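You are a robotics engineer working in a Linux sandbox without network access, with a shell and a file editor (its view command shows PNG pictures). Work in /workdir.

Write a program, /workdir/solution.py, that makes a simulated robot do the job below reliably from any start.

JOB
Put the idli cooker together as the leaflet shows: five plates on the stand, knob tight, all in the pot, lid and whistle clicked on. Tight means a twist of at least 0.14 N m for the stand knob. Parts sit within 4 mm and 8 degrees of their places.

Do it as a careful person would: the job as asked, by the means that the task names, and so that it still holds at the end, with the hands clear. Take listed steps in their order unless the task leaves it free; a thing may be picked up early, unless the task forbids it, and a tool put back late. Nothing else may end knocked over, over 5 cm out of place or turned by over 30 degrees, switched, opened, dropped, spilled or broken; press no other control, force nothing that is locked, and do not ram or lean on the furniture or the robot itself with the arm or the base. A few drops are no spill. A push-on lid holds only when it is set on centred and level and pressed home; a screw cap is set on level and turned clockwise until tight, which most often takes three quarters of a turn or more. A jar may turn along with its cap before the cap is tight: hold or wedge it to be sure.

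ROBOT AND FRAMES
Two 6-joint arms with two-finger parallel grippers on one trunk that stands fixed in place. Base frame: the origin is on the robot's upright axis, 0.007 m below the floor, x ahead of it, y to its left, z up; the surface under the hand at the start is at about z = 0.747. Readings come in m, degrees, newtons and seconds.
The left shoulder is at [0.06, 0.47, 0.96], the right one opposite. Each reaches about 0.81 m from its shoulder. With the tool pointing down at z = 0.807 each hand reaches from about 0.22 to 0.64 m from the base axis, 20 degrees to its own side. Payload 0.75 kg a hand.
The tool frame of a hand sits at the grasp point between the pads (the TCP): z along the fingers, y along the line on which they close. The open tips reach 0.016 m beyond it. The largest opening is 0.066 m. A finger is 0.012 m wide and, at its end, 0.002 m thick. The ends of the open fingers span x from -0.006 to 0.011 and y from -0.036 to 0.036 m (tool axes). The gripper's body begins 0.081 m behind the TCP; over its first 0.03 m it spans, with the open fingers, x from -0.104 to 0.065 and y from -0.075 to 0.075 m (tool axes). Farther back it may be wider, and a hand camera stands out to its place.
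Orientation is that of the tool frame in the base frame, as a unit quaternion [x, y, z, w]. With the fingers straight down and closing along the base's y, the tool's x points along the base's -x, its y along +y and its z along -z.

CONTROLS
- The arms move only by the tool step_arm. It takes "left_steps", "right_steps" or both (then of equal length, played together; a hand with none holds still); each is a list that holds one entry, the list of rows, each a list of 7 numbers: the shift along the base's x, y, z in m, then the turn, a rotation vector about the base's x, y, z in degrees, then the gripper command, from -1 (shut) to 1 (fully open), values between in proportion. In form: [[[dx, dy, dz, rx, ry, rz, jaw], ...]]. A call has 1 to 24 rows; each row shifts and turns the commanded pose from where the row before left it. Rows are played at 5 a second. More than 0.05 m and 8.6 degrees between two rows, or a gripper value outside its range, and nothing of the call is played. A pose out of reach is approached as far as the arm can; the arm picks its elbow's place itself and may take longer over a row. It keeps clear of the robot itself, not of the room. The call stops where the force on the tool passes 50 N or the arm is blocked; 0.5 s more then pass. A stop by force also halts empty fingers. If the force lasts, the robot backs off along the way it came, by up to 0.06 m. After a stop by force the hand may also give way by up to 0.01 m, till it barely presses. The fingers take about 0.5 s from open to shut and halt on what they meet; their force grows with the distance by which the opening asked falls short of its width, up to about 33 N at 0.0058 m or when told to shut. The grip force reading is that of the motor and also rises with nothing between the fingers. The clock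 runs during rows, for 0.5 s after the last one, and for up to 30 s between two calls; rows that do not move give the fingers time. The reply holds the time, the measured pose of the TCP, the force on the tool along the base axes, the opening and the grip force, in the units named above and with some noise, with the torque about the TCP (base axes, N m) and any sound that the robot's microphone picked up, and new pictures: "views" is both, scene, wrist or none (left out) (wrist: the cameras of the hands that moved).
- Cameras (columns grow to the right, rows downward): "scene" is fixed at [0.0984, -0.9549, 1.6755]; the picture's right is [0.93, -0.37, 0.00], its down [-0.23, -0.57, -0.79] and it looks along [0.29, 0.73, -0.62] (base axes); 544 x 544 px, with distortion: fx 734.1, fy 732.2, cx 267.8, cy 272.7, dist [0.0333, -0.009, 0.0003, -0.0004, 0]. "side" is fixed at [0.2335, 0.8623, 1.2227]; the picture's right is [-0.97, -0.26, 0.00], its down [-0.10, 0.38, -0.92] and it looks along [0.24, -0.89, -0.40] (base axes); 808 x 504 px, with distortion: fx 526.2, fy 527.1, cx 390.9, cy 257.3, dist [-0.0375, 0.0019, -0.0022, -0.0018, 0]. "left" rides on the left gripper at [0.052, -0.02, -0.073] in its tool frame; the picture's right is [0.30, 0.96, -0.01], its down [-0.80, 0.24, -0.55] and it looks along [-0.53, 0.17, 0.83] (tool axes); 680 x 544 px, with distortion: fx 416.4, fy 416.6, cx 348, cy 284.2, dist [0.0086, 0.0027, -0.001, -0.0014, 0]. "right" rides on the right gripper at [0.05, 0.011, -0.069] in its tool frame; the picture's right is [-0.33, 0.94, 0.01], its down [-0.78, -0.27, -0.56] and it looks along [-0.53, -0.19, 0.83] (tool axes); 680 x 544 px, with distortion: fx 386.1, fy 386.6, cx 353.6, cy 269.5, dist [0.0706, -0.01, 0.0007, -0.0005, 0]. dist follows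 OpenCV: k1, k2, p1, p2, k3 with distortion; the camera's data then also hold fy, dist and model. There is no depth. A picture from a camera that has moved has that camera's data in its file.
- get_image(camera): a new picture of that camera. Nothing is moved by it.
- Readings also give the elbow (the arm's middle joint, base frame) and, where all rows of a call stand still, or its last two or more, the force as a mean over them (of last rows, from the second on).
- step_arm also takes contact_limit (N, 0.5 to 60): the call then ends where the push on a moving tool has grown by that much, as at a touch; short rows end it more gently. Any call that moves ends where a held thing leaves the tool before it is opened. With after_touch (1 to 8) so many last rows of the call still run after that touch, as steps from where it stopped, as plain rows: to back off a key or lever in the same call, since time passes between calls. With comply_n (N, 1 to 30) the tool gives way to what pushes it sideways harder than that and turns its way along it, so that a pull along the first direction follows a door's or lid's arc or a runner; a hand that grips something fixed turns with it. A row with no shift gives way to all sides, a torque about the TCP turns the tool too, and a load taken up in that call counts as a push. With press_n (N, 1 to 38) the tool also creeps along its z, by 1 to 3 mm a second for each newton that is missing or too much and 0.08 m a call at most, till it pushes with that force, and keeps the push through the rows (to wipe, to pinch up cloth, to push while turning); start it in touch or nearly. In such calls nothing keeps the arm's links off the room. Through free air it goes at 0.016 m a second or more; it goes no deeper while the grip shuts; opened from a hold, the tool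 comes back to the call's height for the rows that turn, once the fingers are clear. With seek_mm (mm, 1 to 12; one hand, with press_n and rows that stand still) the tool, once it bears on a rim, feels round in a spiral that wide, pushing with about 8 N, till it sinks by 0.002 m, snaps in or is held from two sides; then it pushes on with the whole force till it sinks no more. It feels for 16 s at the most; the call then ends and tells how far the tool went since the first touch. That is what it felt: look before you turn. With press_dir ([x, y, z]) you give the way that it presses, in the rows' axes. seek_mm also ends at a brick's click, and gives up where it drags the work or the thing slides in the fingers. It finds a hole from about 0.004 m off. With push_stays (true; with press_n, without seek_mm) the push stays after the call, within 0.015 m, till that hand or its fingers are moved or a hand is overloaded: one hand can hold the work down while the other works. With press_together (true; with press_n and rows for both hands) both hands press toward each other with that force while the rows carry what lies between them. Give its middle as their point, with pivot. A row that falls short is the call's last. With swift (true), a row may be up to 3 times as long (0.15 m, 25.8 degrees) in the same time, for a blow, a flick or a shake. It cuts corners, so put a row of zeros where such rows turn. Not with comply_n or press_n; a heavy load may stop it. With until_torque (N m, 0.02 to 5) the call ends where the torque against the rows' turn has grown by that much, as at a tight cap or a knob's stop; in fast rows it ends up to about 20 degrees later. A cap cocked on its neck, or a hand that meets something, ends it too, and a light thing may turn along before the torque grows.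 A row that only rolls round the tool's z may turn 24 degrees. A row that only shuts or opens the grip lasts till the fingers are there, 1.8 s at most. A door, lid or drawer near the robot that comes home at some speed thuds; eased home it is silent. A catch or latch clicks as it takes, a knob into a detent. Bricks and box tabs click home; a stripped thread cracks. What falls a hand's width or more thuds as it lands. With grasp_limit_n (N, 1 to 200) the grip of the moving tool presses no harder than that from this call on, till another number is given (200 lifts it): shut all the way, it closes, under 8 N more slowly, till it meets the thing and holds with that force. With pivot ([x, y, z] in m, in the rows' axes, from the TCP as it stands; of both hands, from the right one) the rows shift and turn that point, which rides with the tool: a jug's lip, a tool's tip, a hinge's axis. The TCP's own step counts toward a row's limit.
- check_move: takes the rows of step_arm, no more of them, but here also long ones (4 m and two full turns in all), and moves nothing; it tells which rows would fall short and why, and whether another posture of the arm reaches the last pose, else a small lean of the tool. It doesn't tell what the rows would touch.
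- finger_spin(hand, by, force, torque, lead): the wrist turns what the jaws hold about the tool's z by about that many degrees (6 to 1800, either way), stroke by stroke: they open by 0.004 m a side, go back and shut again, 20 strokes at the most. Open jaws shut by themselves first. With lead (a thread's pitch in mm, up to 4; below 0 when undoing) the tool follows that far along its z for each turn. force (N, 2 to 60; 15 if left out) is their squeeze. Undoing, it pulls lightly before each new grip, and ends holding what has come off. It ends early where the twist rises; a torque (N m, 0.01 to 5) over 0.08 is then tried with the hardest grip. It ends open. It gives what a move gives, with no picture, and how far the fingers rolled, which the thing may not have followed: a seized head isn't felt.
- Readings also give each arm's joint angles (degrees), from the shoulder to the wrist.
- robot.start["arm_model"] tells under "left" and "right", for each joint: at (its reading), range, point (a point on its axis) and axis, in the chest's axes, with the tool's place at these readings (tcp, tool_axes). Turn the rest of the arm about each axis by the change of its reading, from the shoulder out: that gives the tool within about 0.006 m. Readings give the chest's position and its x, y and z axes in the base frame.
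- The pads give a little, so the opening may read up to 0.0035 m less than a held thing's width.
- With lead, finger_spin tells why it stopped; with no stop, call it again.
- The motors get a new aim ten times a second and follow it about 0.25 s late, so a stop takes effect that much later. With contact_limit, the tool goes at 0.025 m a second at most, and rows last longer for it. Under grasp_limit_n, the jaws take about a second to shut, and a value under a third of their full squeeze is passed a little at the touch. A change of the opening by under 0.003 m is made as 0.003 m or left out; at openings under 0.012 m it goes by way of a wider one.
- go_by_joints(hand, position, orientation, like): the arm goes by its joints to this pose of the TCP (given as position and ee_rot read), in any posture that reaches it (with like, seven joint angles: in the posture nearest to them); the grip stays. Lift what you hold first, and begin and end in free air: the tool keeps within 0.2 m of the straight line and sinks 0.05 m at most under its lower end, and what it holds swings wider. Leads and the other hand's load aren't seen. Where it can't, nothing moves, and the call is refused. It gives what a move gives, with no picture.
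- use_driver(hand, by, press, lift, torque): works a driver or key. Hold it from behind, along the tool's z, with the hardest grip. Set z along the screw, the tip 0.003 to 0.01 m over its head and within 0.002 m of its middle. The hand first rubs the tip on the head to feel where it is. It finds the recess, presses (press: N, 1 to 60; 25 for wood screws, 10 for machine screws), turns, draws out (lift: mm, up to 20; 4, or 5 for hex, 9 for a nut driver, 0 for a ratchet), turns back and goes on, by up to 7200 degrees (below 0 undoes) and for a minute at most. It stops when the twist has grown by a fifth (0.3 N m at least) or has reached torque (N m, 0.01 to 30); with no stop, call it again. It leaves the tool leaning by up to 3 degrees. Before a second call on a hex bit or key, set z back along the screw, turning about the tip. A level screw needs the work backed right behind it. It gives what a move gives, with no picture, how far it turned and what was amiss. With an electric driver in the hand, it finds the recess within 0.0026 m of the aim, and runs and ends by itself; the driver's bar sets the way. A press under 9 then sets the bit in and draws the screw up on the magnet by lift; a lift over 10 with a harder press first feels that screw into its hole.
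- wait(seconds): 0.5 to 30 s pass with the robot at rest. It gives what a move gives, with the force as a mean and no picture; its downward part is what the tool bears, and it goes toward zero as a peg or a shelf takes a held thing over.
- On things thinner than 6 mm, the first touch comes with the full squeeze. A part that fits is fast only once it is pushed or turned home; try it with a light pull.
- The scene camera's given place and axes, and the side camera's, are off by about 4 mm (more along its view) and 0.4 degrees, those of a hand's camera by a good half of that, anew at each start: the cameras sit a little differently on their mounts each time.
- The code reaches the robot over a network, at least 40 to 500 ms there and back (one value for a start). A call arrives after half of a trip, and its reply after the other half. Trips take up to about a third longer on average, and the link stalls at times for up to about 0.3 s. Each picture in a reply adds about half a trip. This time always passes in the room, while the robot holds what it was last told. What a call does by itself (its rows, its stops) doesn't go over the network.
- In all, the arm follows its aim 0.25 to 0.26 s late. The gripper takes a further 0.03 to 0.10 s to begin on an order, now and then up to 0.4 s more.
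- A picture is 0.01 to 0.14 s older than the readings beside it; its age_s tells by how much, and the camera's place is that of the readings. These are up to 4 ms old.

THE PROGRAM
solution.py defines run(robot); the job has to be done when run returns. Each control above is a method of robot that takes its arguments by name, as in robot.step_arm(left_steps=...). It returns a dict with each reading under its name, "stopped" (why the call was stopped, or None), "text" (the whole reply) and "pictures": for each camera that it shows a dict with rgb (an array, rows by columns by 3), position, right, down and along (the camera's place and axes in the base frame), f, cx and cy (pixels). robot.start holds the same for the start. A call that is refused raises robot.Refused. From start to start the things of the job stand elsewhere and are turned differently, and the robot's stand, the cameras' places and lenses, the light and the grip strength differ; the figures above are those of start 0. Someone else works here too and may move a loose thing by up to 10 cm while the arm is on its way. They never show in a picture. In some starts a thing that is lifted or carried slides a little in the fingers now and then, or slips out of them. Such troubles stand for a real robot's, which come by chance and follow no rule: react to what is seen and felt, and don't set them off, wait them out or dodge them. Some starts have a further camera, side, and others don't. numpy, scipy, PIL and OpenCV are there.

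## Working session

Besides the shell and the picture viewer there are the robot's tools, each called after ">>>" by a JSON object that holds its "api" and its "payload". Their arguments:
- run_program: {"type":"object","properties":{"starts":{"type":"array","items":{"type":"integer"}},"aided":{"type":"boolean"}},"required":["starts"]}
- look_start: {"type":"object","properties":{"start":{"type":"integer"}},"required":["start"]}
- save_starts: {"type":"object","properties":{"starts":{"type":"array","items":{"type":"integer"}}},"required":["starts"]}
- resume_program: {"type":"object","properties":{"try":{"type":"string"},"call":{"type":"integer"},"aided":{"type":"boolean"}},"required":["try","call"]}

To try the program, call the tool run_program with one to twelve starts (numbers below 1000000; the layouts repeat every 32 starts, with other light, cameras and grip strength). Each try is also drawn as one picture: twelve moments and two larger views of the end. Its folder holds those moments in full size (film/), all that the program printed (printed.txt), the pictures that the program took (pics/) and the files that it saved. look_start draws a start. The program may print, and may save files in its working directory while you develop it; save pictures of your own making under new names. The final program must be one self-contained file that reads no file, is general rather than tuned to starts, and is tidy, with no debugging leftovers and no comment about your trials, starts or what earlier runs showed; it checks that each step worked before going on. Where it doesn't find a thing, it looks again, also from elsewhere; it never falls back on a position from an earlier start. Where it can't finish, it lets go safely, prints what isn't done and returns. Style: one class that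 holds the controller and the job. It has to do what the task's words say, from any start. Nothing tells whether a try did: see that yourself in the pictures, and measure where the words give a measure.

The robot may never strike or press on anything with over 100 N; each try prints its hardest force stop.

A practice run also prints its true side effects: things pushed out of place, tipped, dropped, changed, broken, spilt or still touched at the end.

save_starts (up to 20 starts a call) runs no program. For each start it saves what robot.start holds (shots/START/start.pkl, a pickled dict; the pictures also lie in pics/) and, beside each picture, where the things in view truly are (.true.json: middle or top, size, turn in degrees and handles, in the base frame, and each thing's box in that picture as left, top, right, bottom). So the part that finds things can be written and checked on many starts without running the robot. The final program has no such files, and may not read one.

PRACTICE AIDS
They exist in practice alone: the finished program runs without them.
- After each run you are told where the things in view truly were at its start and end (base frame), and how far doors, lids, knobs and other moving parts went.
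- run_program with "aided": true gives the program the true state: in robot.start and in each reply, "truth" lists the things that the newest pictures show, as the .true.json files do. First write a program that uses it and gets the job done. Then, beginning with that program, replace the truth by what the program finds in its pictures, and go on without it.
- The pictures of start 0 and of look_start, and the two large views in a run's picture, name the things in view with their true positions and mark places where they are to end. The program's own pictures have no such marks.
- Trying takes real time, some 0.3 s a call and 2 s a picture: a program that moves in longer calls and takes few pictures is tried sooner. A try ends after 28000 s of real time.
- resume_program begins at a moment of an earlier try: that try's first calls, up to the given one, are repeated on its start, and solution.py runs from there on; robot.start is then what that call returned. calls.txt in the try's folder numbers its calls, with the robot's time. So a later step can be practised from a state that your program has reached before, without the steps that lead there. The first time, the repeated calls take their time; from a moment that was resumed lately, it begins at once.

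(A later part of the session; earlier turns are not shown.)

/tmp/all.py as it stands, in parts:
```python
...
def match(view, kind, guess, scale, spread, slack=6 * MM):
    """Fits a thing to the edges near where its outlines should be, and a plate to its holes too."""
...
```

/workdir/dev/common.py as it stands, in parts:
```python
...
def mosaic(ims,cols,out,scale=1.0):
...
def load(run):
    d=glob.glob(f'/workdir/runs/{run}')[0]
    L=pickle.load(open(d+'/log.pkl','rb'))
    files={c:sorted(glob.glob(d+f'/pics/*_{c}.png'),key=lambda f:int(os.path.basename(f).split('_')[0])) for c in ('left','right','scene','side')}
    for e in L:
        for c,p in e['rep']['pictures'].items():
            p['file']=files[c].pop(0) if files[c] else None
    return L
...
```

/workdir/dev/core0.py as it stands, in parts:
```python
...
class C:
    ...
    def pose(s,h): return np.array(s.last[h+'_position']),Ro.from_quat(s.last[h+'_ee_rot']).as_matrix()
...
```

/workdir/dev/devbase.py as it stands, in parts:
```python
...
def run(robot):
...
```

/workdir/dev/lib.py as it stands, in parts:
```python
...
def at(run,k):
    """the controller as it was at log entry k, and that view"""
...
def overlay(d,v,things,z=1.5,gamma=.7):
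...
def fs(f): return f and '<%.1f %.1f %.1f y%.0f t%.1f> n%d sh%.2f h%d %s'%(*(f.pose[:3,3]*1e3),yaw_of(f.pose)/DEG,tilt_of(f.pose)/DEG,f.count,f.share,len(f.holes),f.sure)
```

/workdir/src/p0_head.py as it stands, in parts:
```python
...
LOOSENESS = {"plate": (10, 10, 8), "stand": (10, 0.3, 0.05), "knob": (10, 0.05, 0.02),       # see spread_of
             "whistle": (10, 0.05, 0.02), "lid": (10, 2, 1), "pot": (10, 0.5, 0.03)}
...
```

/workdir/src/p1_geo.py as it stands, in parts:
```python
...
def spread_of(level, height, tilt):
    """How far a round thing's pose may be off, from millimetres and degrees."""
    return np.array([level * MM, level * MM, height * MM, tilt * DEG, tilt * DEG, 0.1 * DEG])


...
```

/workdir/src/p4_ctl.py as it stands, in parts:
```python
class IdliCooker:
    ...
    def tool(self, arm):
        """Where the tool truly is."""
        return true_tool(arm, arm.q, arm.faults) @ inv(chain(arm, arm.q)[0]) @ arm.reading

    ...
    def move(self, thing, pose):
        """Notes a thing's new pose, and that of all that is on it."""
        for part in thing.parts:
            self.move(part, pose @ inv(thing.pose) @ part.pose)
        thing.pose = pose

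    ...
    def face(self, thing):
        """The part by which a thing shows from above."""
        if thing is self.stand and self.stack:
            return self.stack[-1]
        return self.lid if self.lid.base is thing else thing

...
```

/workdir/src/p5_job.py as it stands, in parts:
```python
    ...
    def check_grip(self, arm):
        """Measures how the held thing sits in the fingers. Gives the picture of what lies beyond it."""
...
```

>>> {"api": "run_program", "payload": {"starts": [0,1,2,3,4,5], "aided": true}}

```text
start 0: the program ran to its end; ended at 577 s after 377 calls; force stops 0; side effects: none; picture: runs/022_start0/film.png
truly, at the start (base frame, m): idli pot middle [0.547, -0.282, 0.834], turned 88.0 degrees; idli stand middle [0.444, 0.034, 0.825], turned 45.0 degrees; idli plate middle [0.426, 0.161, 0.774], turned 85.0 degrees; idli plate middle [0.387, 0.337, 0.774], turned 7.0 degrees; idli plate middle [0.582, 0.157, 0.774], turned -161.0 degrees; idli plate middle [0.586, 0.33, 0.774], turned 87.0 degrees; idli plate middle [0.578, 0.014, 0.774], turned 89.0 degrees; stand knob middle [0.302, 0.172, 0.758], turned -81.0 degrees; idli pot lid middle [0.361, -0.171, 0.783], turned -74.0 degrees; whistle middle [0.286, 0.058, 0.758], turned 129.0 degrees; green board middle [0.473, 0.052, 0.753], turned -97.0 degrees
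truly, at the end (base frame, m): idli pot middle [0.547, -0.282, 0.834], turned 88.0 degrees; idli stand middle [0.426, 0.115, 0.825], turned 41.0 degrees; idli plate middle [0.426, 0.115, 0.784], turned 75.0 degrees; idli plate middle [0.426, 0.114, 0.864], turned -43.0 degrees; idli plate middle [0.426, 0.114, 0.824], turned -165.0 degrees; idli plate middle [0.426, 0.114, 0.844], turned -104.0 degrees; idli plate middle [0.426, 0.114, 0.804], turned 135.0 degrees; stand knob middle [0.302, 0.172, 0.758], turned -81.0 degrees; idli pot lid middle [0.361, -0.171, 0.783], turned -74.0 degrees; whistle middle [0.286, 0.058, 0.758], turned 129.0 degrees; yellow sweet box right side middle [0.483, -0.524, 0.749], turned to 0.0 degrees (shut 90.0, open 0.0); yellow sweet box right front ear middle [0.495, -0.423, 0.749], turned to -0.0 degrees (shut 90.0, open 0.0); yellow sweet box right back ear middle [0.471, -0.622, 0.749], turned to 0.0 degrees (shut 90.0, open 0.0); yellow sweet box middle [0.596, -0.538, 0.749], turned 173.0 degrees; yellow sweet box front wall middle [0.608, -0.439, 0.749], turned to -0.0 degrees (shut 90.0, open 0.0); yellow sweet box wall top middle [0.611, -0.414, 0.749], turned to -0.0 degrees (shut 90.0, open 0.0)
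truly, parts that move: yellow sweet box right side turns from 90 (shut) to 0 (open) degrees: 0 at the start, 0 to 0 on the way, 0 at the end; yellow sweet box right front ear turns from 90 (shut) to 0 (open) degrees: -0 at the start, -0 to -0 on the way, -0 at the end; yellow sweet box right back ear turns from 90 (shut) to 0 (open) degrees: 0 at the start, 0 to 0 on the way, 0 at the end; yellow sweet box front wall turns from 90 (shut) to 0 (open) degrees: -0 at the start, -0 to -0 on the way, -0 at the end; yellow sweet box wall top turns from 90 (shut) to 0 (open) degrees: -0 at the start, -0 to -0 on the way, -0 at the end; yellow sweet box inner wall turns from 90 (shut) to 0 (open) degrees: 0 at the start, 0 to 0 on the way, 0 at the end
Setback: the knob isn't where it was.
Setback: the knob isn't where it was.
Setback: the knob isn't where it was.
Setback: the knob isn't where it was.
Setback: the knob isn't where it was.
Setback: the knob isn't where it was.
Setback: the knob isn't where it was.
Not done: knob tight, all in the pot, lid clicked on, whistle clicked on.

start 1: the program ran to its end; ended at 2042 s after 1137 calls; force stops 0; side effects: none; picture: runs/022_start1/film.png
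truly, at the start (base frame, m): idli pot middle [0.618, -0.084, 0.829], turned -83.0 degrees; idli stand middle [0.457, 0.078, 0.82], turned -51.0 degrees; idli plate middle [0.42, 0.194, 0.768], turned 83.0 degrees; idli plate middle [0.378, 0.413, 0.768], turned -56.0 degrees; idli plate middle [0.562, 0.244, 0.768], turned 166.0 degrees; idli plate middle [0.564, 0.403, 0.768], turned -140.0 degrees; idli plate middle [0.627, 0.091, 0.768], turned -128.0 degrees; stand knob middle [0.336, 0.089, 0.764], turned 64.0 degrees; idli pot lid middle [0.429, -0.195, 0.778], turned -84.0 degrees; whistle middle [0.324, 0.049, 0.763], turned 140.0 degrees; green board middle [0.502, 0.111, 0.746], turned -88.0 degrees
truly, at the end (base frame, m): idli pot middle [0.553, 0.346, 0.829], turned -64.0 degrees; idli stand middle [0.555, 0.347, 0.824], turned -103.0 degrees; idli plate middle [0.555, 0.347, 0.844], turned -66.0 degrees; idli plate middle [0.555, 0.347, 0.864], turned 0.0 degrees; idli plate middle [0.555, 0.348, 0.823], turned -120.0 degrees; idli plate middle [0.555, 0.347, 0.782], turned 132.0 degrees; idli plate middle [0.555, 0.347, 0.803], turned -174.0 degrees; stand knob middle [0.555, 0.347, 0.891], turned -43.0 degrees; idli pot lid middle [0.429, -0.195, 0.778], turned -84.0 degrees; whistle middle [0.324, 0.049, 0.763], turned 140.0 degrees; yellow sweet box right side middle [0.597, -0.449, 0.742], turned to 0.0 degrees (shut 90.0, open 0.0); yellow sweet box right back ear middle [0.601, -0.548, 0.742], turned to 0.0 degrees (shut 90.0, open 0.0); yellow sweet box right front ear middle [0.594, -0.347, 0.742], turned to -0.0 degrees (shut 90.0, open 0.0)
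truly, parts that move: yellow sweet box right side turns from 90 (shut) to 0 (open) degrees: 0 at the start, 0 to 0 on the way, 0 at the end; yellow sweet box right back ear turns from 90 (shut) to 0 (open) degrees: 0 at the start, 0 to 0 on the way, 0 at the end; yellow sweet box right front ear turns from 90 (shut) to 0 (open) degrees: -0 at the start, -0 to -0 on the way, -0 at the end; yellow sweet box inner wall turns from 90 (shut) to 0 (open) degrees: 0 at the start, 0 to 0 on the way, 0 at the end; yellow sweet box wall top turns from 90 (shut) to 0 (open) degrees: -0 at the start, -0 to -0 on the way, -0 at the end; yellow sweet box front wall turns from 90 (shut) to 0 (open) degrees: -0 at the start, -0 to -0 on the way, -0 at the end
Setback: the plate has moved.
Setback: the stand isn't where it was.
Setback: the stand isn't where it was.
Setback: the stand isn't where it was.
Setback: the stand isn't where it was.
Setback: the stand isn't where it was.
Setback: the pot isn't where it was.
Setback: the pot is nowhere to be seen.
Setback: the pot is nowhere to be seen.
Setback: the pot is nowhere to be seen.
Setback: the pot is nowhere to be seen.
Setback: the pot is nowhere to be seen.
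Setback: the pot is nowhere to be seen.
Not done: all in the pot, lid clicked on, whistle clicked on.

start 2: the program ran to its end; ended at 1537 s after 827 calls; force stops 0; side effects: none; picture: runs/022_start2/film.png
truly, at the start (base frame, m): idli pot middle [0.573, -0.187, 0.821], turned -73.0 degrees; idli stand middle [0.429, 0.022, 0.812], turned -85.0 degrees; idli plate middle [0.359, 0.121, 0.76], turned 114.0 degrees; idli plate middle [0.294, 0.367, 0.757], turned -151.0 degrees; idli plate middle [0.524, 0.163, 0.76], turned 179.0 degrees; idli plate middle [0.494, 0.313, 0.76], turned -170.0 degrees; idli plate middle [0.565, -0.004, 0.76], turned -97.0 degrees; stand knob middle [0.323, 0.012, 0.756], turned 64.0 degrees; idli pot lid middle [0.397, -0.152, 0.77], turned 60.0 degrees; whistle middle [0.301, -0.041, 0.755], turned 135.0 degrees; green board middle [0.445, 0.044, 0.738], turned -83.0 degrees
truly, at the end (base frame, m): idli pot middle [0.478, 0.298, 0.821], turned 24.0 degrees; idli stand middle [0.481, 0.299, 0.816], turned 19.0 degrees; idli plate middle [0.48, 0.3, 0.774], turned -152.0 degrees; idli plate middle [0.48, 0.299, 0.856], turned 91.0 degrees; idli plate middle [0.48, 0.3, 0.815], turned -29.0 degrees; idli plate middle [0.48, 0.299, 0.836], turned 31.0 degrees; idli plate middle [0.48, 0.299, 0.795], turned -96.0 degrees; stand knob middle [0.481, 0.299, 0.883], turned -105.0 degrees; idli pot lid middle [0.397, -0.152, 0.77], turned 60.0 degrees; whistle middle [0.301, -0.041, 0.755], turned 135.0 degrees; yellow sweet box right front ear middle [0.575, -0.405, 0.734], turned to -0.0 degrees (shut 90.0, open 0.0); napkin middle [0.585, 0.557, 0.747], its own corners [[0.567, 0.505, 0.733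], [0.518, 0.594, 0.756], [0.533, 0.582, 0.747], [0.659, 0.5, 0.733]], 29% lying open; yellow sweet box right side middle [0.587, -0.507, 0.734], turned to 0.0 degrees (shut 90.0, open 0.0); yellow sweet box right back ear middle [0.599, -0.604, 0.734], turned to 0.0 degrees (shut 90.0, open 0.0)
truly, parts that move: yellow sweet box right front ear turns from 90 (shut) to 0 (open) degrees: -0 at the start, -0 to -0 on the way, -0 at the end; yellow sweet box right side turns from 90 (shut) to 0 (open) degrees: 0 at the start, 0 to 0 on the way, 0 at the end; yellow sweet box right back ear turns from 90 (shut) to 0 (open) degrees: 0 at the start, 0 to 0 on the way, 0 at the end; yellow sweet box inner wall turns from 90 (shut) to 0 (open) degrees: 0 at the start, 0 to 0 on the way, 0 at the end; yellow sweet box wall top turns from 90 (shut) to 0 (open) degrees: -0 at the start, -0 to -0 on the way, -0 at the end; yellow sweet box front wall turns from 90 (shut) to 0 (open) degrees: -0 at the start, -0 to -0 on the way, -0 at the end
Setback: the stand isn't where it was.
Setback: the pot isn't where it was.
Setback: the pot isn't where it was.
Setback: the pot isn't where it was.
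Setback: the pot isn't where it was.
Setback: the pot isn't where it was.
Setback: the pot isn't where it was.
Setback: the pot is nowhere to be seen.
Not done: all in the pot, lid clicked on, whistle clicked on.

start 3: the program ran to its end; ended at 389 s after 184 calls; force stops 0; side effects: none; picture: runs/022_start3/film.png
truly, at the start (base frame, m): idli pot middle [0.539, -0.189, 0.838], turned -110.0 degrees; idli stand middle [0.4, -0.02, 0.829], turned -158.0 degrees; idli plate middle [0.352, 0.118, 0.776], turned 80.0 degrees; idli plate middle [0.329, 0.354, 0.775], turned 143.0 degrees; idli plate middle [0.508, 0.14, 0.776], turned 172.0 degrees; idli plate middle [0.549, 0.283, 0.776], turned -149.0 degrees; idli plate middle [0.563, -0.024, 0.776], turned -125.0 degrees; stand knob middle [0.28, -0.014, 0.772], turned 130.0 degrees; idli pot lid middle [0.383, -0.27, 0.786], turned 39.0 degrees; whistle middle [0.385, -0.094, 0.771], turned 79.0 degrees; green board middle [0.439, 0.038, 0.754], turned -91.0 degrees; yellow sweet box right front ear middle [0.51, -0.399, 0.75], turned to -0.0 degrees (shut 90.0, open 0.0); mango sweet middle [0.688, -0.183, 0.804], turned 91.0 degrees; mango sweet middle [0.683, -0.247, 0.794], turned 89.0 degrees
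truly, at the end (base frame, m): idli pot middle [0.539, -0.189, 0.838], turned -110.0 degrees; idli stand middle [0.437, -0.036, 0.829], turned -158.0 degrees; idli plate middle [0.352, 0.118, 0.776], turned 80.0 degrees; idli plate middle [0.329, 0.354, 0.774], turned 143.0 degrees; idli plate middle [0.508, 0.14, 0.776], turned 172.0 degrees; idli plate middle [0.549, 0.283, 0.776], turned -149.0 degrees; idli plate middle [0.563, -0.024, 0.776], turned -125.0 degrees; stand knob middle [0.28, -0.014, 0.772], turned 130.0 degrees; idli pot lid middle [0.383, -0.27, 0.786], turned 39.0 degrees; whistle middle [0.385, -0.094, 0.771], turned 79.0 degrees; yellow sweet box right side middle [0.508, -0.501, 0.75], turned to 0.0 degrees (shut 90.0, open 0.0); yellow sweet box right front ear middle [0.51, -0.399, 0.75], turned to -0.0 degrees (shut 90.0, open 0.0); yellow sweet box right back ear middle [0.507, -0.599, 0.75], turned to 0.0 degrees (shut 90.0, open 0.0); yellow sweet box middle [0.622, -0.502, 0.75], turned 179.0 degrees; yellow sweet box front wall middle [0.624, -0.403, 0.75], turned to -0.0 degrees (shut 90.0, open 0.0); yellow sweet box wall top middle [0.624, -0.377, 0.75], turned to -0.0 degrees (shut 90.0, open 0.0)
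truly, parts that move: yellow sweet box right front ear turns from 90 (shut) to 0 (open) degrees: -0 at the start, -0 to -0 on the way, -0 at the end; yellow sweet box right side turns from 90 (shut) to 0 (open) degrees: 0 at the start, 0 to 0 on the way, 0 at the end; yellow sweet box right back ear turns from 90 (shut) to 0 (open) degrees: 0 at the start, 0 to 0 on the way, 0 at the end; yellow sweet box front wall turns from 90 (shut) to 0 (open) degrees: -0 at the start, -0 to -0 on the way, -0 at the end; yellow sweet box right lid wing turns from 90 (shut) to 0 (open) degrees: 0 at the start, 0 to 0 on the way, 0 at the end; yellow sweet box inner wall turns from 90 (shut) to 0 (open) degrees: 0 at the start, 0 to 0 on the way, 0 at the end; yellow sweet box wall top turns from 90 (shut) to 0 (open) degrees: -0 at the start, -0 to -0 on the way, -0 at the end
Setback: the whistle is in the fingers' way.
Setback: the whistle is in the fingers' way.
Setback: the whistle is in the fingers' way.
Setback: the whistle is in the fingers' way.
Setback: the whistle is in the fingers' way.
Setback: the whistle is in the fingers' way.
Setback: the whistle is in the fingers' way.
Not done: plate 1 on the stand, plate 2 on the stand, plate 3 on the stand, plate 4 on the stand, plate 5 on the stand, knob tight, all in the pot, lid clicked on, whistle clicked on.

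start 4: the program ran to its end; ended at 388 s after 139 calls; force stops 0; side effects: none; picture: runs/022_start4/film.png
truly, at the start (base frame, m): idli pot middle [0.54, -0.233, 0.838], turned -100.0 degrees; idli stand middle [0.42, -0.051, 0.829], turned 60.0 degrees; idli plate middle [0.397, 0.097, 0.776], turned 13.0 degrees; idli plate middle [0.374, 0.275, 0.776], turned -109.0 degrees; idli plate middle [0.557, 0.12, 0.776], turned 113.0 degrees; idli plate middle [0.549, 0.279, 0.776], turned -56.0 degrees; idli plate middle [0.553, -0.051, 0.776], turned -89.0 degrees; stand knob middle [0.279, -0.072, 0.772], turned 16.0 degrees; idli pot lid middle [0.325, -0.233, 0.786], turned 148.0 degrees; whistle middle [0.315, 0.006, 0.771], turned -5.0 degrees; green board middle [0.459, 0.001, 0.754], turned -95.0 degrees
truly, at the end (base frame, m): idli pot middle [0.54, -0.233, 0.838], turned -100.0 degrees; idli stand middle [0.42, -0.051, 0.829], turned 60.0 degrees; idli plate middle [0.397, 0.097, 0.776], turned 13.0 degrees; idli plate middle [0.374, 0.275, 0.776], turned -109.0 degrees; idli plate middle [0.557, 0.12, 0.776], turned 113.0 degrees; idli plate middle [0.549, 0.279, 0.776], turned -56.0 degrees; idli plate middle [0.553, -0.051, 0.776], turned -89.0 degrees; stand knob middle [0.279, -0.072, 0.772], turned 16.0 degrees; idli pot lid middle [0.325, -0.233, 0.786], turned 148.0 degrees; whistle middle [0.315, 0.006, 0.771], turned -5.0 degrees; yellow sweet box right front ear middle [0.493, -0.465, 0.749], turned to -0.0 degrees (shut 90.0, open 0.0); yellow sweet box right side middle [0.483, -0.567, 0.749], turned to 0.0 degrees (shut 90.0, open 0.0); yellow sweet box right back ear middle [0.474, -0.665, 0.749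], turned to 0.0 degrees (shut 90.0, open 0.0); yellow sweet box front wall middle [0.606, -0.478, 0.749], turned to -0.0 degrees (shut 90.0, open 0.0); yellow sweet box wall top middle [0.608, -0.452, 0.749], turned to -0.0 degrees (shut 90.0, open 0.0); yellow sweet box inner wall middle [0.611, -0.427, 0.749], turned to 0.0 degrees (shut 90.0, open 0.0)
truly, parts that move: yellow sweet box right front ear turns from 90 (shut) to 0 (open) degrees: -0 at the start, -0 to -0 on the way, -0 at the end; yellow sweet box right side turns from 90 (shut) to 0 (open) degrees: 0 at the start, 0 to 0 on the way, 0 at the end; yellow sweet box right back ear turns from 90 (shut) to 0 (open) degrees: 0 at the start, 0 to 0 on the way, 0 at the end; yellow sweet box front wall turns from 90 (shut) to 0 (open) degrees: -0 at the start, -0 to -0 on the way, -0 at the end; yellow sweet box wall top turns from 90 (shut) to 0 (open) degrees: -0 at the start, -0 to -0 on the way, -0 at the end; yellow sweet box inner wall turns from 90 (shut) to 0 (open) degrees: 0 at the start, 0 to 0 on the way, 0 at the end
Setback: the plate isn't where it was.
Setback: the plate isn't where it was.
Setback: the plate isn't where it was.
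Setback: the plate isn't where it was.
Setback: the plate isn't where it was.
Setback: the plate isn't where it was.
Setback: the plate isn't where it was.
Not done: plate 1 on the stand, plate 2 on the stand, plate 3 on the stand, plate 4 on the stand, plate 5 on the stand, knob tight, all in the pot, lid clicked on, whistle clicked on.

start 5: the program ran to its end; ended at 588 s after 368 calls; force stops 12, the hardest at 70 N; side effects: none; picture: runs/022_start5/film.png
truly, at the start (base frame, m): idli pot middle [0.55, -0.039, 0.832], turned -90.0 degrees; idli stand middle [0.378, 0.148, 0.823], turned 61.0 degrees; idli plate middle [0.329, 0.276, 0.771], turned 59.0 degrees; idli plate middle [0.289, 0.438, 0.771], turned -29.0 degrees; idli plate middle [0.504, 0.323, 0.771], turned -143.0 degrees; idli plate middle [0.51, 0.509, 0.771], turned -86.0 degrees; idli plate middle [0.552, 0.141, 0.771], turned 109.0 degrees; stand knob middle [0.295, 0.125, 0.767], turned -158.0 degrees; idli pot lid middle [0.387, -0.057, 0.781], turned 84.0 degrees; whistle middle [0.344, 0.075, 0.767], turned 150.0 degrees; green board middle [0.434, 0.187, 0.75], turned -83.0 degrees; idli cooker leaflet middle [0.758, 0.267, 0.877], turned -90.0 degrees; yellow sweet box right front ear middle [0.562, -0.263, 0.746], turned to -0.0 degrees (shut 90.0, open 0.0); mango sweet middle [0.714, -0.09, 0.79], turned 96.0 degrees; mango sweet middle [0.712, -0.026, 0.79], turned 99.0 degrees; yellow sweet box inner wall middle [0.67, -0.202, 0.746], turned to 0.0 degrees (shut 90.0, open 0.0)
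truly, at the end (base frame, m): idli pot middle [0.55, -0.04, 0.832], turned -90.0 degrees; idli stand middle [0.338, 0.251, 0.823], turned 71.0 degrees; idli plate middle [0.337, 0.251, 0.842], turned -94.0 degrees; idli plate middle [0.437, 0.441, 0.771], turned -22.0 degrees; idli plate middle [0.338, 0.251, 0.782], turned -163.0 degrees; idli plate middle [0.337, 0.251, 0.822], turned -157.0 degrees; idli plate middle [0.337, 0.251, 0.802], turned 142.0 degrees; stand knob middle [0.295, 0.125, 0.767], turned -158.0 degrees; idli pot lid middle [0.387, -0.057, 0.781], turned 84.0 degrees; whistle middle [0.344, 0.075, 0.767], turned 150.0 degrees; yellow sweet box right back ear middle [0.585, -0.462, 0.746], turned to 0.0 degrees (shut 90.0, open 0.0); yellow sweet box right side middle [0.574, -0.364, 0.746], turned to 0.0 degrees (shut 90.0, open 0.0); green board middle [0.434, 0.186, 0.75], turned -83.0 degrees; yellow sweet box right lid wing middle [0.606, -0.558, 0.746], turned to 0.0 degrees (shut 90.0, open 0.0)
truly, parts that move: yellow sweet box right front ear turns from 90 (shut) to 0 (open) degrees: -0 at the start, -0 to -0 on the way, -0 at the end; yellow sweet box inner wall turns from 90 (shut) to 0 (open) degrees: 0 at the start, 0 to 0 on the way, 0 at the end; yellow sweet box right back ear turns from 90 (shut) to 0 (open) degrees: 0 at the start, 0 to 0 on the way, 0 at the end; yellow sweet box right side turns from 90 (shut) to 0 (open) degrees: 0 at the start, 0 to 0 on the way, 0 at the end; yellow sweet box right lid wing turns from 90 (shut) to 0 (open) degrees: 0 at the start, 0 to 0 on the way, 0 at the end; yellow sweet box wall top turns from 90 (shut) to 0 (open) degrees: -0 at the start, -0 to -0 on the way, -0 at the end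; yellow sweet box front wall turns from 90 (shut) to 0 (open) degrees: -0 at the start, -0 to -0 on the way, -0 at the end
Setback: the stand isn't under the plate.
Setback: the arm was stopped on its way.
Setback: the arm was stopped on its way.
Setback: the arm was stopped on its way.
Setback: the arm was stopped on its way.
Setback: the arm was stopped on its way.
Setback: the arm was stopped on its way.
Not done: plate 5 on the stand, knob tight, all in the pot, lid clicked on, whistle clicked on.
```

```bash
cd /workdir/dev && cat > r.sh <<'EOF'
#!/bin/bash
# r.sh run nth before [after]
f=$(ls /workdir/runs/$1/out.txt); n=$(grep -n RAISE $f | sed -n "$2p" | cut -d: -f1)
echo "== $1"; sed -n "$((n-$3)),$((n+${4:-0}))p" $f | sed 's/ t[0-9]*\] */] /; s/-> None//; s/  */ /g' | cut -c1-${W:-150}
EOF
chmod +x r.sh; ./r.sh 022_start0 1 3 3; ./r.sh 022_start3 1 6; ./r.sh 022_start4 1 3 3; ./r.sh 022_start5 1 7 22;  ./r.sh 022_start2 1 4; ./r.sh 022_start2 2 6; ./r.sh 022_start1 2 14; grep -h "scale" ../runs/022*/out.txt | cut -c1-50
```

```text
== 022_start0
[344] grasp left knob <0.0 0.0 22.5 y-120 t0.0>
[345] travel left <298.8 173.6 820.6 y-120 t0.0> 
[346] sight view346 knob -> False <298.8 173.6 748.1 y-0 t0.0>
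[346] RAISE grasp left knob <0.0 0.0 22.5 y-120 t0.0> : the knob isn't where it was
[346] search knob
[347] travel left <294.6 212.5 974.0 y-101 t0.0> 
[348] sight view348 knob -> True <299.4 173.5 748.1 y-0 t0.0>
== 022_start3
[61] grasp right whistle <2.1 2.1 20.4 y45 t0.0>
[63] travel left <340.0 460.0 1060.0 y0 t0.0> 
[64] travel right <384.8 -97.5 830.5 y45 t0.0> 
[65] sight view65 whistle -> True <381.7 -99.9 760.1 y-0 t0.0>
[69] settle right <383.9 -97.8 808.4 y45 t0.0> 0.0015 at <383.7 -97.1 806.9 y45 t0.3> F-6.6 T0.00 w40.0
[76] lower right <383.9 -97.8 781.4 y45 t0.0> 0.0035 -> True at <386.5 -95.4 789.7 y45 t0.9> F9.2 T-0.06 w40.0
[76] RAISE grasp right whistle <2.1 2.1 20.4 y45 t0.0> : the whistle is in the fingers' way
== 022_start4
[99] grasp left plate 1 <1.3 -2.3 35.5 y120 t30.0>
[100] travel left <547.1 279.8 846.7 y-26 t30.0> 
[101] sight view101 plate 1 -> False <549.5 278.7 761.2 y-146 t0.1>
[101] RAISE grasp left plate 1 <1.3 -2.3 35.5 y120 t30.0> : the plate isn't where it was
[101] search plate 1
[102] travel left <536.4 339.7 970.8 y-71 t0.0> 
[103] sight view103 plate 1 -> True <549.7 278.6 761.2 y-146 t0.2>
== 022_start5
[305] grip <-0.8 3.1 39.9 y105 t0.0> w16.6
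[307] travel left <517.1 298.1 951.8 y-2 t0.0> 
[309] settle left <517.1 298.1 939.7 y-2 t0.0> 0.002 at <517.0 299.0 939.8 y-2 t0.2> F6.7 T0.04 w16.3
[310] check_grip left -> view310 grip <-0.8 3.1 39.9 y105 t0.0> w16.3
[312] settle left <517.1 298.1 925.7 y-2 t0.0> at <517.3 298.2 926.6 y-2 t0.1> F5.7 T-0.05 w16.3
[318] lower left <517.1 298.1 905.6 y-2 t0.0> -> False at <515.2 298.0 902.8 y-2 t0.2> F5.7 T-0.04 w16.3
[322] lower left <517.1 298.1 879.7 y-2 t0.0> 0.004 -> False at <515.7 298.8 879.3 y-2 t0.2> F4.3 T0.04 w16.3
[322] RAISE thread_plate 5 : the stand isn't under the plate
[322] put_down left <320.0 230.0 756.4 y-150 t0.0>
[323] STOP stopped in row 16 (left hand): the force on the tool passed its limit at 67 N (the readings are from after the stop); the commanded pose is
[325] STOP stopped in row 10 (left hand): the force on the tool passed its limit at 65 N (the readings are from after the stop); the commanded pose is
[326] RAISE travel left <322.3 227.7 824.3 y-45 t0.0> : the arm was stopped on its way
[326] put_down left <320.0 230.0 756.4 y-150 t0.0>
[327] STOP stopped in row 8 (left hand): the force on the tool passed its limit at 65 N (the readings are from after the stop); the commanded pose is 
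[329] STOP stopped in row 11 (left hand): the force on the tool passed its limit at 61 N (the readings are from after the stop); the commanded pose is
[330] RAISE travel left <322.3 227.7 824.3 y-45 t0.0> : the arm was stopped on its way
[330] put_down left <320.0 230.0 756.4 y-150 t0.0>
[331] STOP stopped in row 8 (left hand): the force on the tool passed its limit at 60 N (the readings are from after the stop); the commanded pose is 
[333] STOP stopped in row 11 (left hand): the force on the tool passed its limit at 64 N (the readings are from after the stop); the commanded pose is
[334] RAISE travel left <322.3 227.7 824.3 y-45 t0.0> : the arm was stopped on its way
[334] put_down left <320.0 230.0 756.4 y-150 t0.0>
[335] STOP stopped in row 8 (left hand): the force on the tool passed its limit at 63 N (the readings are from after the stop); the commanded pose is 
[337] STOP stopped in row 11 (left hand): the force on the tool passed its limit at 64 N (the readings are from after the stop); the commanded pose is
[338] RAISE travel left <322.3 227.7 824.3 y-45 t0.0> : the arm was stopped on its way
[338] put_down left <320.0 230.0 756.4 y-150 t0.0>
[339] STOP stopped in row 8 (left hand): the force on the tool passed its limit at 70 N (the readings are from after the stop); the commanded pose is 
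[341] STOP stopped in row 11 (left hand): the force on the tool passed its limit at 64 N (the readings are from after the stop); the commanded pose is
[342] RAISE travel left <322.3 227.7 824.3 y-45 t0.0> : the arm was stopped on its way
[342] put_down left <320.0 230.0 756.4 y-150 t0.0>
[343] STOP stopped in row 8 (left hand): the force on the tool passed its limit at 65 N (the readings are from after the stop); the commanded pose is 
== 022_start2
[572] end_stroke 
[573] ease left at <355.1 159.2 892.7 y98 t0.4> F0.5 T-0.07 w25.9
[575] roll left 2.758 0.384 -> True at <355.9 160.0 893.0 y113 t0.3> F-1.5 T0.00 w65.9
[576] sight view576 stand -> False <355.1 159.2 743.9 y-54 t0.0>
[576] RAISE end_stroke : the stand isn't where it was
== 022_start2
[617] plan_shift pot -> (1.614 <-51.2 52.3 144.7 y-135 t20.0> <320.0 130.0 743.9 y165 t0.0> right) 
[617] take right pot <-51.2 52.3 144.7 y-135 t20.0>
[617] grasp right pot <-51.2 52.3 144.7 y-135 t20.0>
[618] travel left <340.0 460.0 1060.0 y0 t0.0> 
[619] travel right <574.0 -262.4 938.6 y2 t20.0> 
[620] sight view620 pot -> False <571.8 -189.3 743.9 y137 t0.0>
[620] RAISE grasp right pot <-51.2 52.3 144.7 y-135 t20.0> : the pot isn't where it was
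== 022_start1
[373] check_grip left -> view373 grip <-0.1 0.5 22.2 y-75 t0.0> w25.7
[373] sight view373 stand None -> True <559.9 396.1 751.9 y47 t0.0>
[375] settle left <560.3 395.9 922.5 y149 t0.0> 0.0012 at <560.4 396.9 922.2 y150 t0.4> F6.3 T0.01 w25.7
[375] aim stand None
[376] check_grip left -> view376 grip <-0.1 0.5 22.5 y-75 t0.0> w25.7
[376] sight view376 stand None -> True <559.8 395.0 751.9 y47 t0.0>
[380] settle left <560.2 394.8 915.6 y149 t0.0> 0.0005 at <560.4 395.1 915.0 y150 t0.2> F-3.4 T0.01 w25.7
[388] lower left <560.2 394.8 894.4 y149 t0.0> -> True at <559.6 395.7 902.9 y150 t0.5> F20.3 T0.06 w25.7
[388] press left 8 at <559.6 395.7 902.9 y150 t0.5> F20.3 T0.06 w25.7
[389] roll left -2.758 0.2356 -> True at <559.9 395.6 902.0 y-166 t0.4> F15.3 T-0.01 w25.7
[389] end_stroke 
[390] ease left at <560.0 395.5 902.1 y-166 t0.5> F11.1 T-0.06 w25.7
[392] roll left 2.758 0.384 -> True at <557.2 393.5 892.3 y148 t0.7> F-0.4 T-0.05 w65.6
[393] sight view393 stand -> False <560.0 395.5 751.9 y47 t0.0>
[393] RAISE end_stroke : the stand isn't where it was
[73 t178]  -> None  scale 0.9992 board 0.7596 pot<
[60 t148]  -> None  scale 1.0234 board 0.7519 pot<
[61 t175]  -> None  scale 1.0242 board 0.7439 pot<
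[61 t168]  -> None  scale 1.0382 board 0.7602 pot<
[96 t252]  -> None  scale 1.0387 board 0.7612 pot<
[59 t152]  -> None  scale 1.0034 board 0.7564 pot<
```

```bash
cd /workdir/dev && cat > sv.py <<'EOF'
from lib import *
import sys
ims=[]
z=float(os.environ.get('Z',.72))
for a in sys.argv[1:]:
    run,k,*names=a.split(':'); run=run.replace('s','_start'); d,v=at(run,int(k)); th=[]
    if v.arm.held:
        d.move(v.arm.held,d.tool(v.arm)@v.arm.grip)
        if 'held' not in names: d.check_grip(v.arm)
    for n in names:
        t=d.face(v.arm.held) if n=='held' else d.stack[-1] if n=='top' else next(t for t in d.things if t.name.replace(' ','')==n)
        f=match(v,t.kind,t.pose,d.scale,spread_of(*LOOSENESS[t.kind])); print(a,n,(t.pose[:3,3]*1e3).round(1),fs(f)); th.append((t.kind,t.pose))
    ims.append(overlay(d,v,th,z))
mosaic(ims,min(len(ims),int(os.environ.get('C',3))),'m0.png')
EOF
python3 sv.py 022s0:346:knob 022s4:101:plate1 022s5:310:held 022s2:576:top 022s2:620:pot 022s1:393:top; ./r.sh 022_start5 1 14 -7
```

```text
022s0:346:knob knob [298.8 173.6 748.1] <299.0 173.5 748.1 y-0 t0.0> n49 sh0.53 h0 False
022s4:101:plate1 plate1 [549.5 278.7 761.2] <567.8 268.1 754.5 y-136 t8.3> n21 sh0.36 h0 False
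022s5:310:held held [513.9 300.1 898.6] <516.0 300.9 900.2 y-107 t1.4> n28 sh0.82 h0 False
022s2:576:top top [355.1 159.2 836.8] <354.1 160.3 835.2 y139 t5.0> n33 sh0.40 h2 False
022s2:620:pot pot [ 571.8 -189.3  743.9] <571.9 -189.4 744.0 y137 t0.0> n31 sh0.65 h0 False
022s1:393:top top [560.  395.5 841.6] <560.6 393.7 837.3 y-9 t3.7> n30 sh0.52 h0 False
== 022_start5
[284] grasp left plate 5 <-0.8 2.9 33.6 y105 t0.0>
[285] travel left <297.1 437.5 840.1 y-14 t0.1> 
[286] sight view286 plate 5 -> True <295.1 439.5 749.3 y-121 t2.3>
[291] settle left <297.9 440.0 810.9 y-16 t2.3> 0.0015 at <298.5 439.7 810.3 y-16 t2.5> F-9.2 T-0.11 w38.1
[300] lower left <297.9 440.0 783.9 y-16 t2.3> 0.0035 -> True at <299.2 439.7 785.7 y-16 t2.5> F20.0 T0.04 w38.1
[301] ease left at <299.2 439.6 785.7 y-16 t2.5> F15.7 T-0.09 w38.1
[304] settle left <297.9 440.0 788.7 y-16 t2.3> at <297.6 439.8 788.6 y-16 t2.4> F-11.1 T-0.01 w38.1
[305] grip <-0.8 3.1 39.9 y105 t0.0> w16.6
```

View /workdir/dev/m0.png

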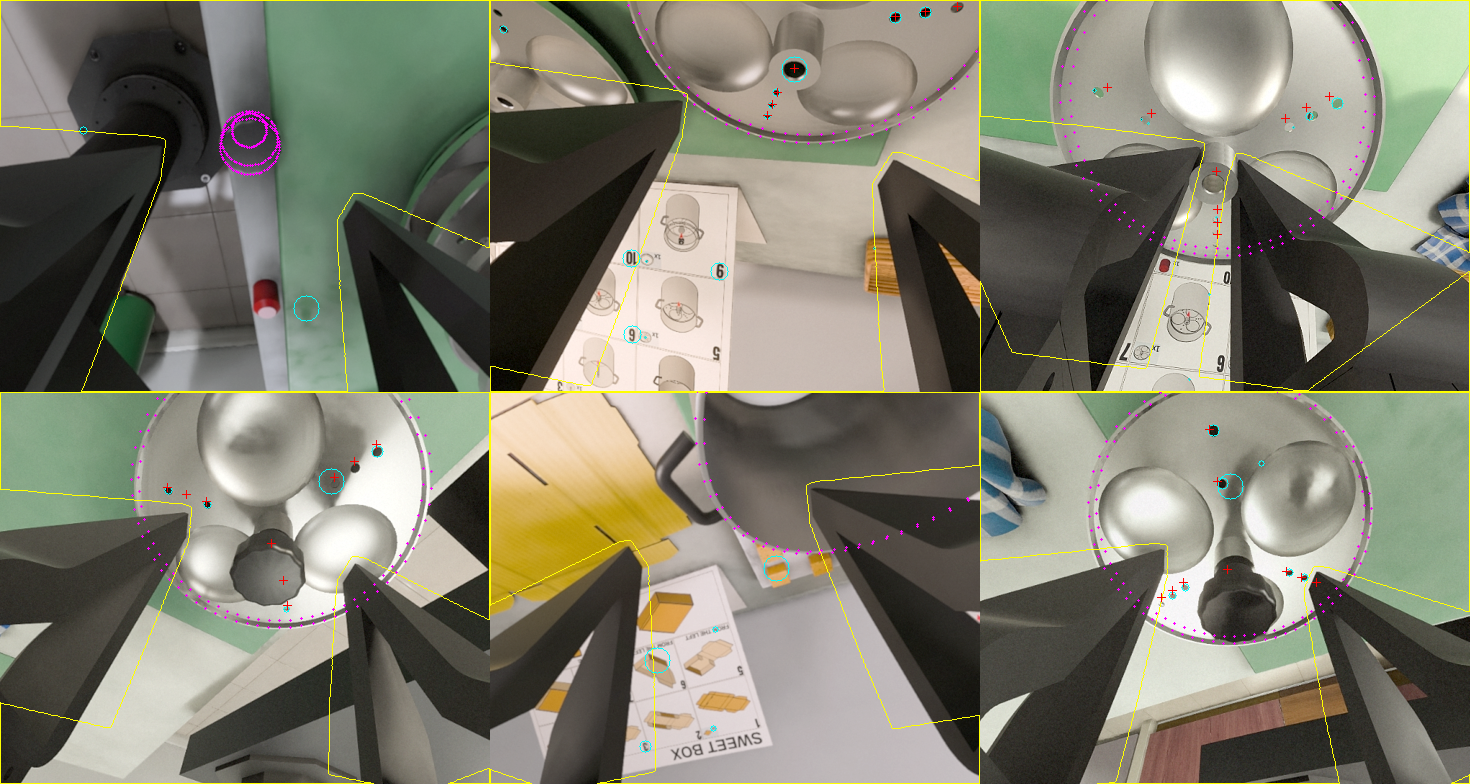

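```bash
cd /workdir/dev && python3 - <<'EOF'
from common import *
L=load('022_start3'); last=None
for k,e in enumerate(L):
    for t in e['rep'].get('truth') or []:
        if t['name']=='idli stand' and (last is None or np.hypot(*(np.array(t['centre'])-last)[:2])>.002): last=np.array(t['centre']); print(k,e['tag'],t['centre'])
for k in range(69,77): r=L[k]['rep']; print(k,r['right_position'],r['right_ft_force'])
EOF
grep -o "stand<[^>]*>" ../runs/022_start3/out.txt; grep -n RAISE ../runs/022_start[12]/out.txt | sed 's/.*start//; s/ t[0-9]*\] */] /' | cut -c1-90 | awk 'NR==7||NR==8||NR>19'; ./r.sh 022_start1 7 6;  ./r.sh 022_start2 7 5; python3 ev.py 022; grep -c search ../runs/022_start[04]/out.txt; grep -m3 search ../runs/022_start[04]/out.txt
```

```text
0 start [0.4, -0.02, 0.829]
23 survey/travel [0.437, -0.036, 0.829]
69 [0.3845, -0.0917, 0.8102] [1.7, 2.3, -6.6]
70 [0.3851, -0.0924, 0.807] [1.8, 2.5, 5.0]
71 [0.3852, -0.0922, 0.8033] [1.3, 1.1, 5.5]
72 [0.3846, -0.0922, 0.7997] [2.4, 0.4, 5.6]
73 [0.3851, -0.0925, 0.7949] [-9.7, -10.3, 4.6]
74 [0.3872, -0.091, 0.7935] [-9.1, -9.6, 7.7]
75 [0.3875, -0.0905, 0.7932] [-6.7, -6.0, 7.8]
76 [0.3877, -0.0904, 0.793] [-9.1, -9.0, 9.2]
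stand<397.3 -25.6 760.2 y54 t0.0>
1/out.txt:516:[715] RAISE aim pot : the pot isn't where it was
1/out.txt:592:[797] RAISE search pot : the pot is nowhere to be seen
2/out.txt:540:[740] RAISE aim pot : the pot isn't where it was
2/out.txt:617:[825] RAISE search pot : the pot is nowhere to be seen
== 022_start1
[708] ease left at <377.0 170.4 927.8 y-22 t4.8> F3.1 T0.01 w25.7
[710] settle left <377.5 170.8 908.5 y-22 t5.2> at <377.5 171.4 908.1 y-22 t5.2> F3.2 T-0.07 w25.7
[714] lower left <377.5 170.8 892.1 y-22 t5.2> 0.0016 -> True at <380.2 169.7 903.8 y-22 t6.0> F9.1 T0.02 w25.7
[714] aim pot
[715] check_grip left -> view715 grip <-2.8 3.8 143.2 y30 t6.2> w25.7
[715] sight view715 pot None -> False <378.9 165.8 752.0 y99 t0.0>
[715] RAISE aim pot : the pot isn't where it was
== 022_start2
[734] settle left <325.2 110.7 903.6 y-91 t6.5> at <324.6 110.7 902.6 y-91 t6.5> F-5.8 T-0.03 w25.9
[739] lower left <325.2 110.7 887.2 y-91 t6.5> 0.0016 -> True at <325.8 109.8 898.4 y-91 t6.7> F12.4 T-0.04 w25.9
[739] aim pot
[740] check_grip left -> view740 grip <-0.6 -4.8 145.6 y180 t5.3> w25.9
[740] sight view740 pot None -> False <319.3 108.5 744.2 y135 t0.0>
[740] RAISE aim pot : the pot isn't where it was
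022_start0 t576 st415.0/0 kn-11.0 lid216.6/0.0 wh241.0/-11.0 stag[60, 60, 61, 61] top49 tilt0.0  R7 
022_start1 t2042 st2.2/4 kn120.6 lid555.0/0.0 wh265.6/0.0 stag[54, 54, 54, 66] top64 tilt0.0 tw2 0.36 R13 
022_start2 t1536 st3.2/4 kn120.8 lid457.2/0.0 wh146.8/0.0 stag[56, 67, 60, 60] top67 tilt0.0 tw3 0.34 R8 
022_start3 t388 st183.9/0 kn0.0 lid175.8/0.0 wh176.0/0.0 stag[-63, 92, 39, 24] top165 tilt6.0  R7 
022_start4 t387 st218.0/0 kn0.0 lid215.0/0.0 wh239.2/0.0 stag[-122, -138, -169, -33] top11 tilt0.0  R7 
022_start5 t587 st360.0/0 kn0.0 lid163.9/0.0 wh138.8/0.0 stag[-141, -55, 61, 63] top176 tilt0.0  R7 
../runs/022_start0/out.txt:7
../runs/022_start4/out.txt:7
../runs/022_start0/out.txt:[60 t145]  search knob
../runs/022_start0/out.txt:[346 t513] search knob
../runs/022_start0/out.txt:[350 t520] search knob
../runs/022_start4/out.txt:[62 t169]  search knob
../runs/022_start4/out.txt:[101 t273] search plate 1
../runs/022_start4/out.txt:[107 t292] search plate 1
```

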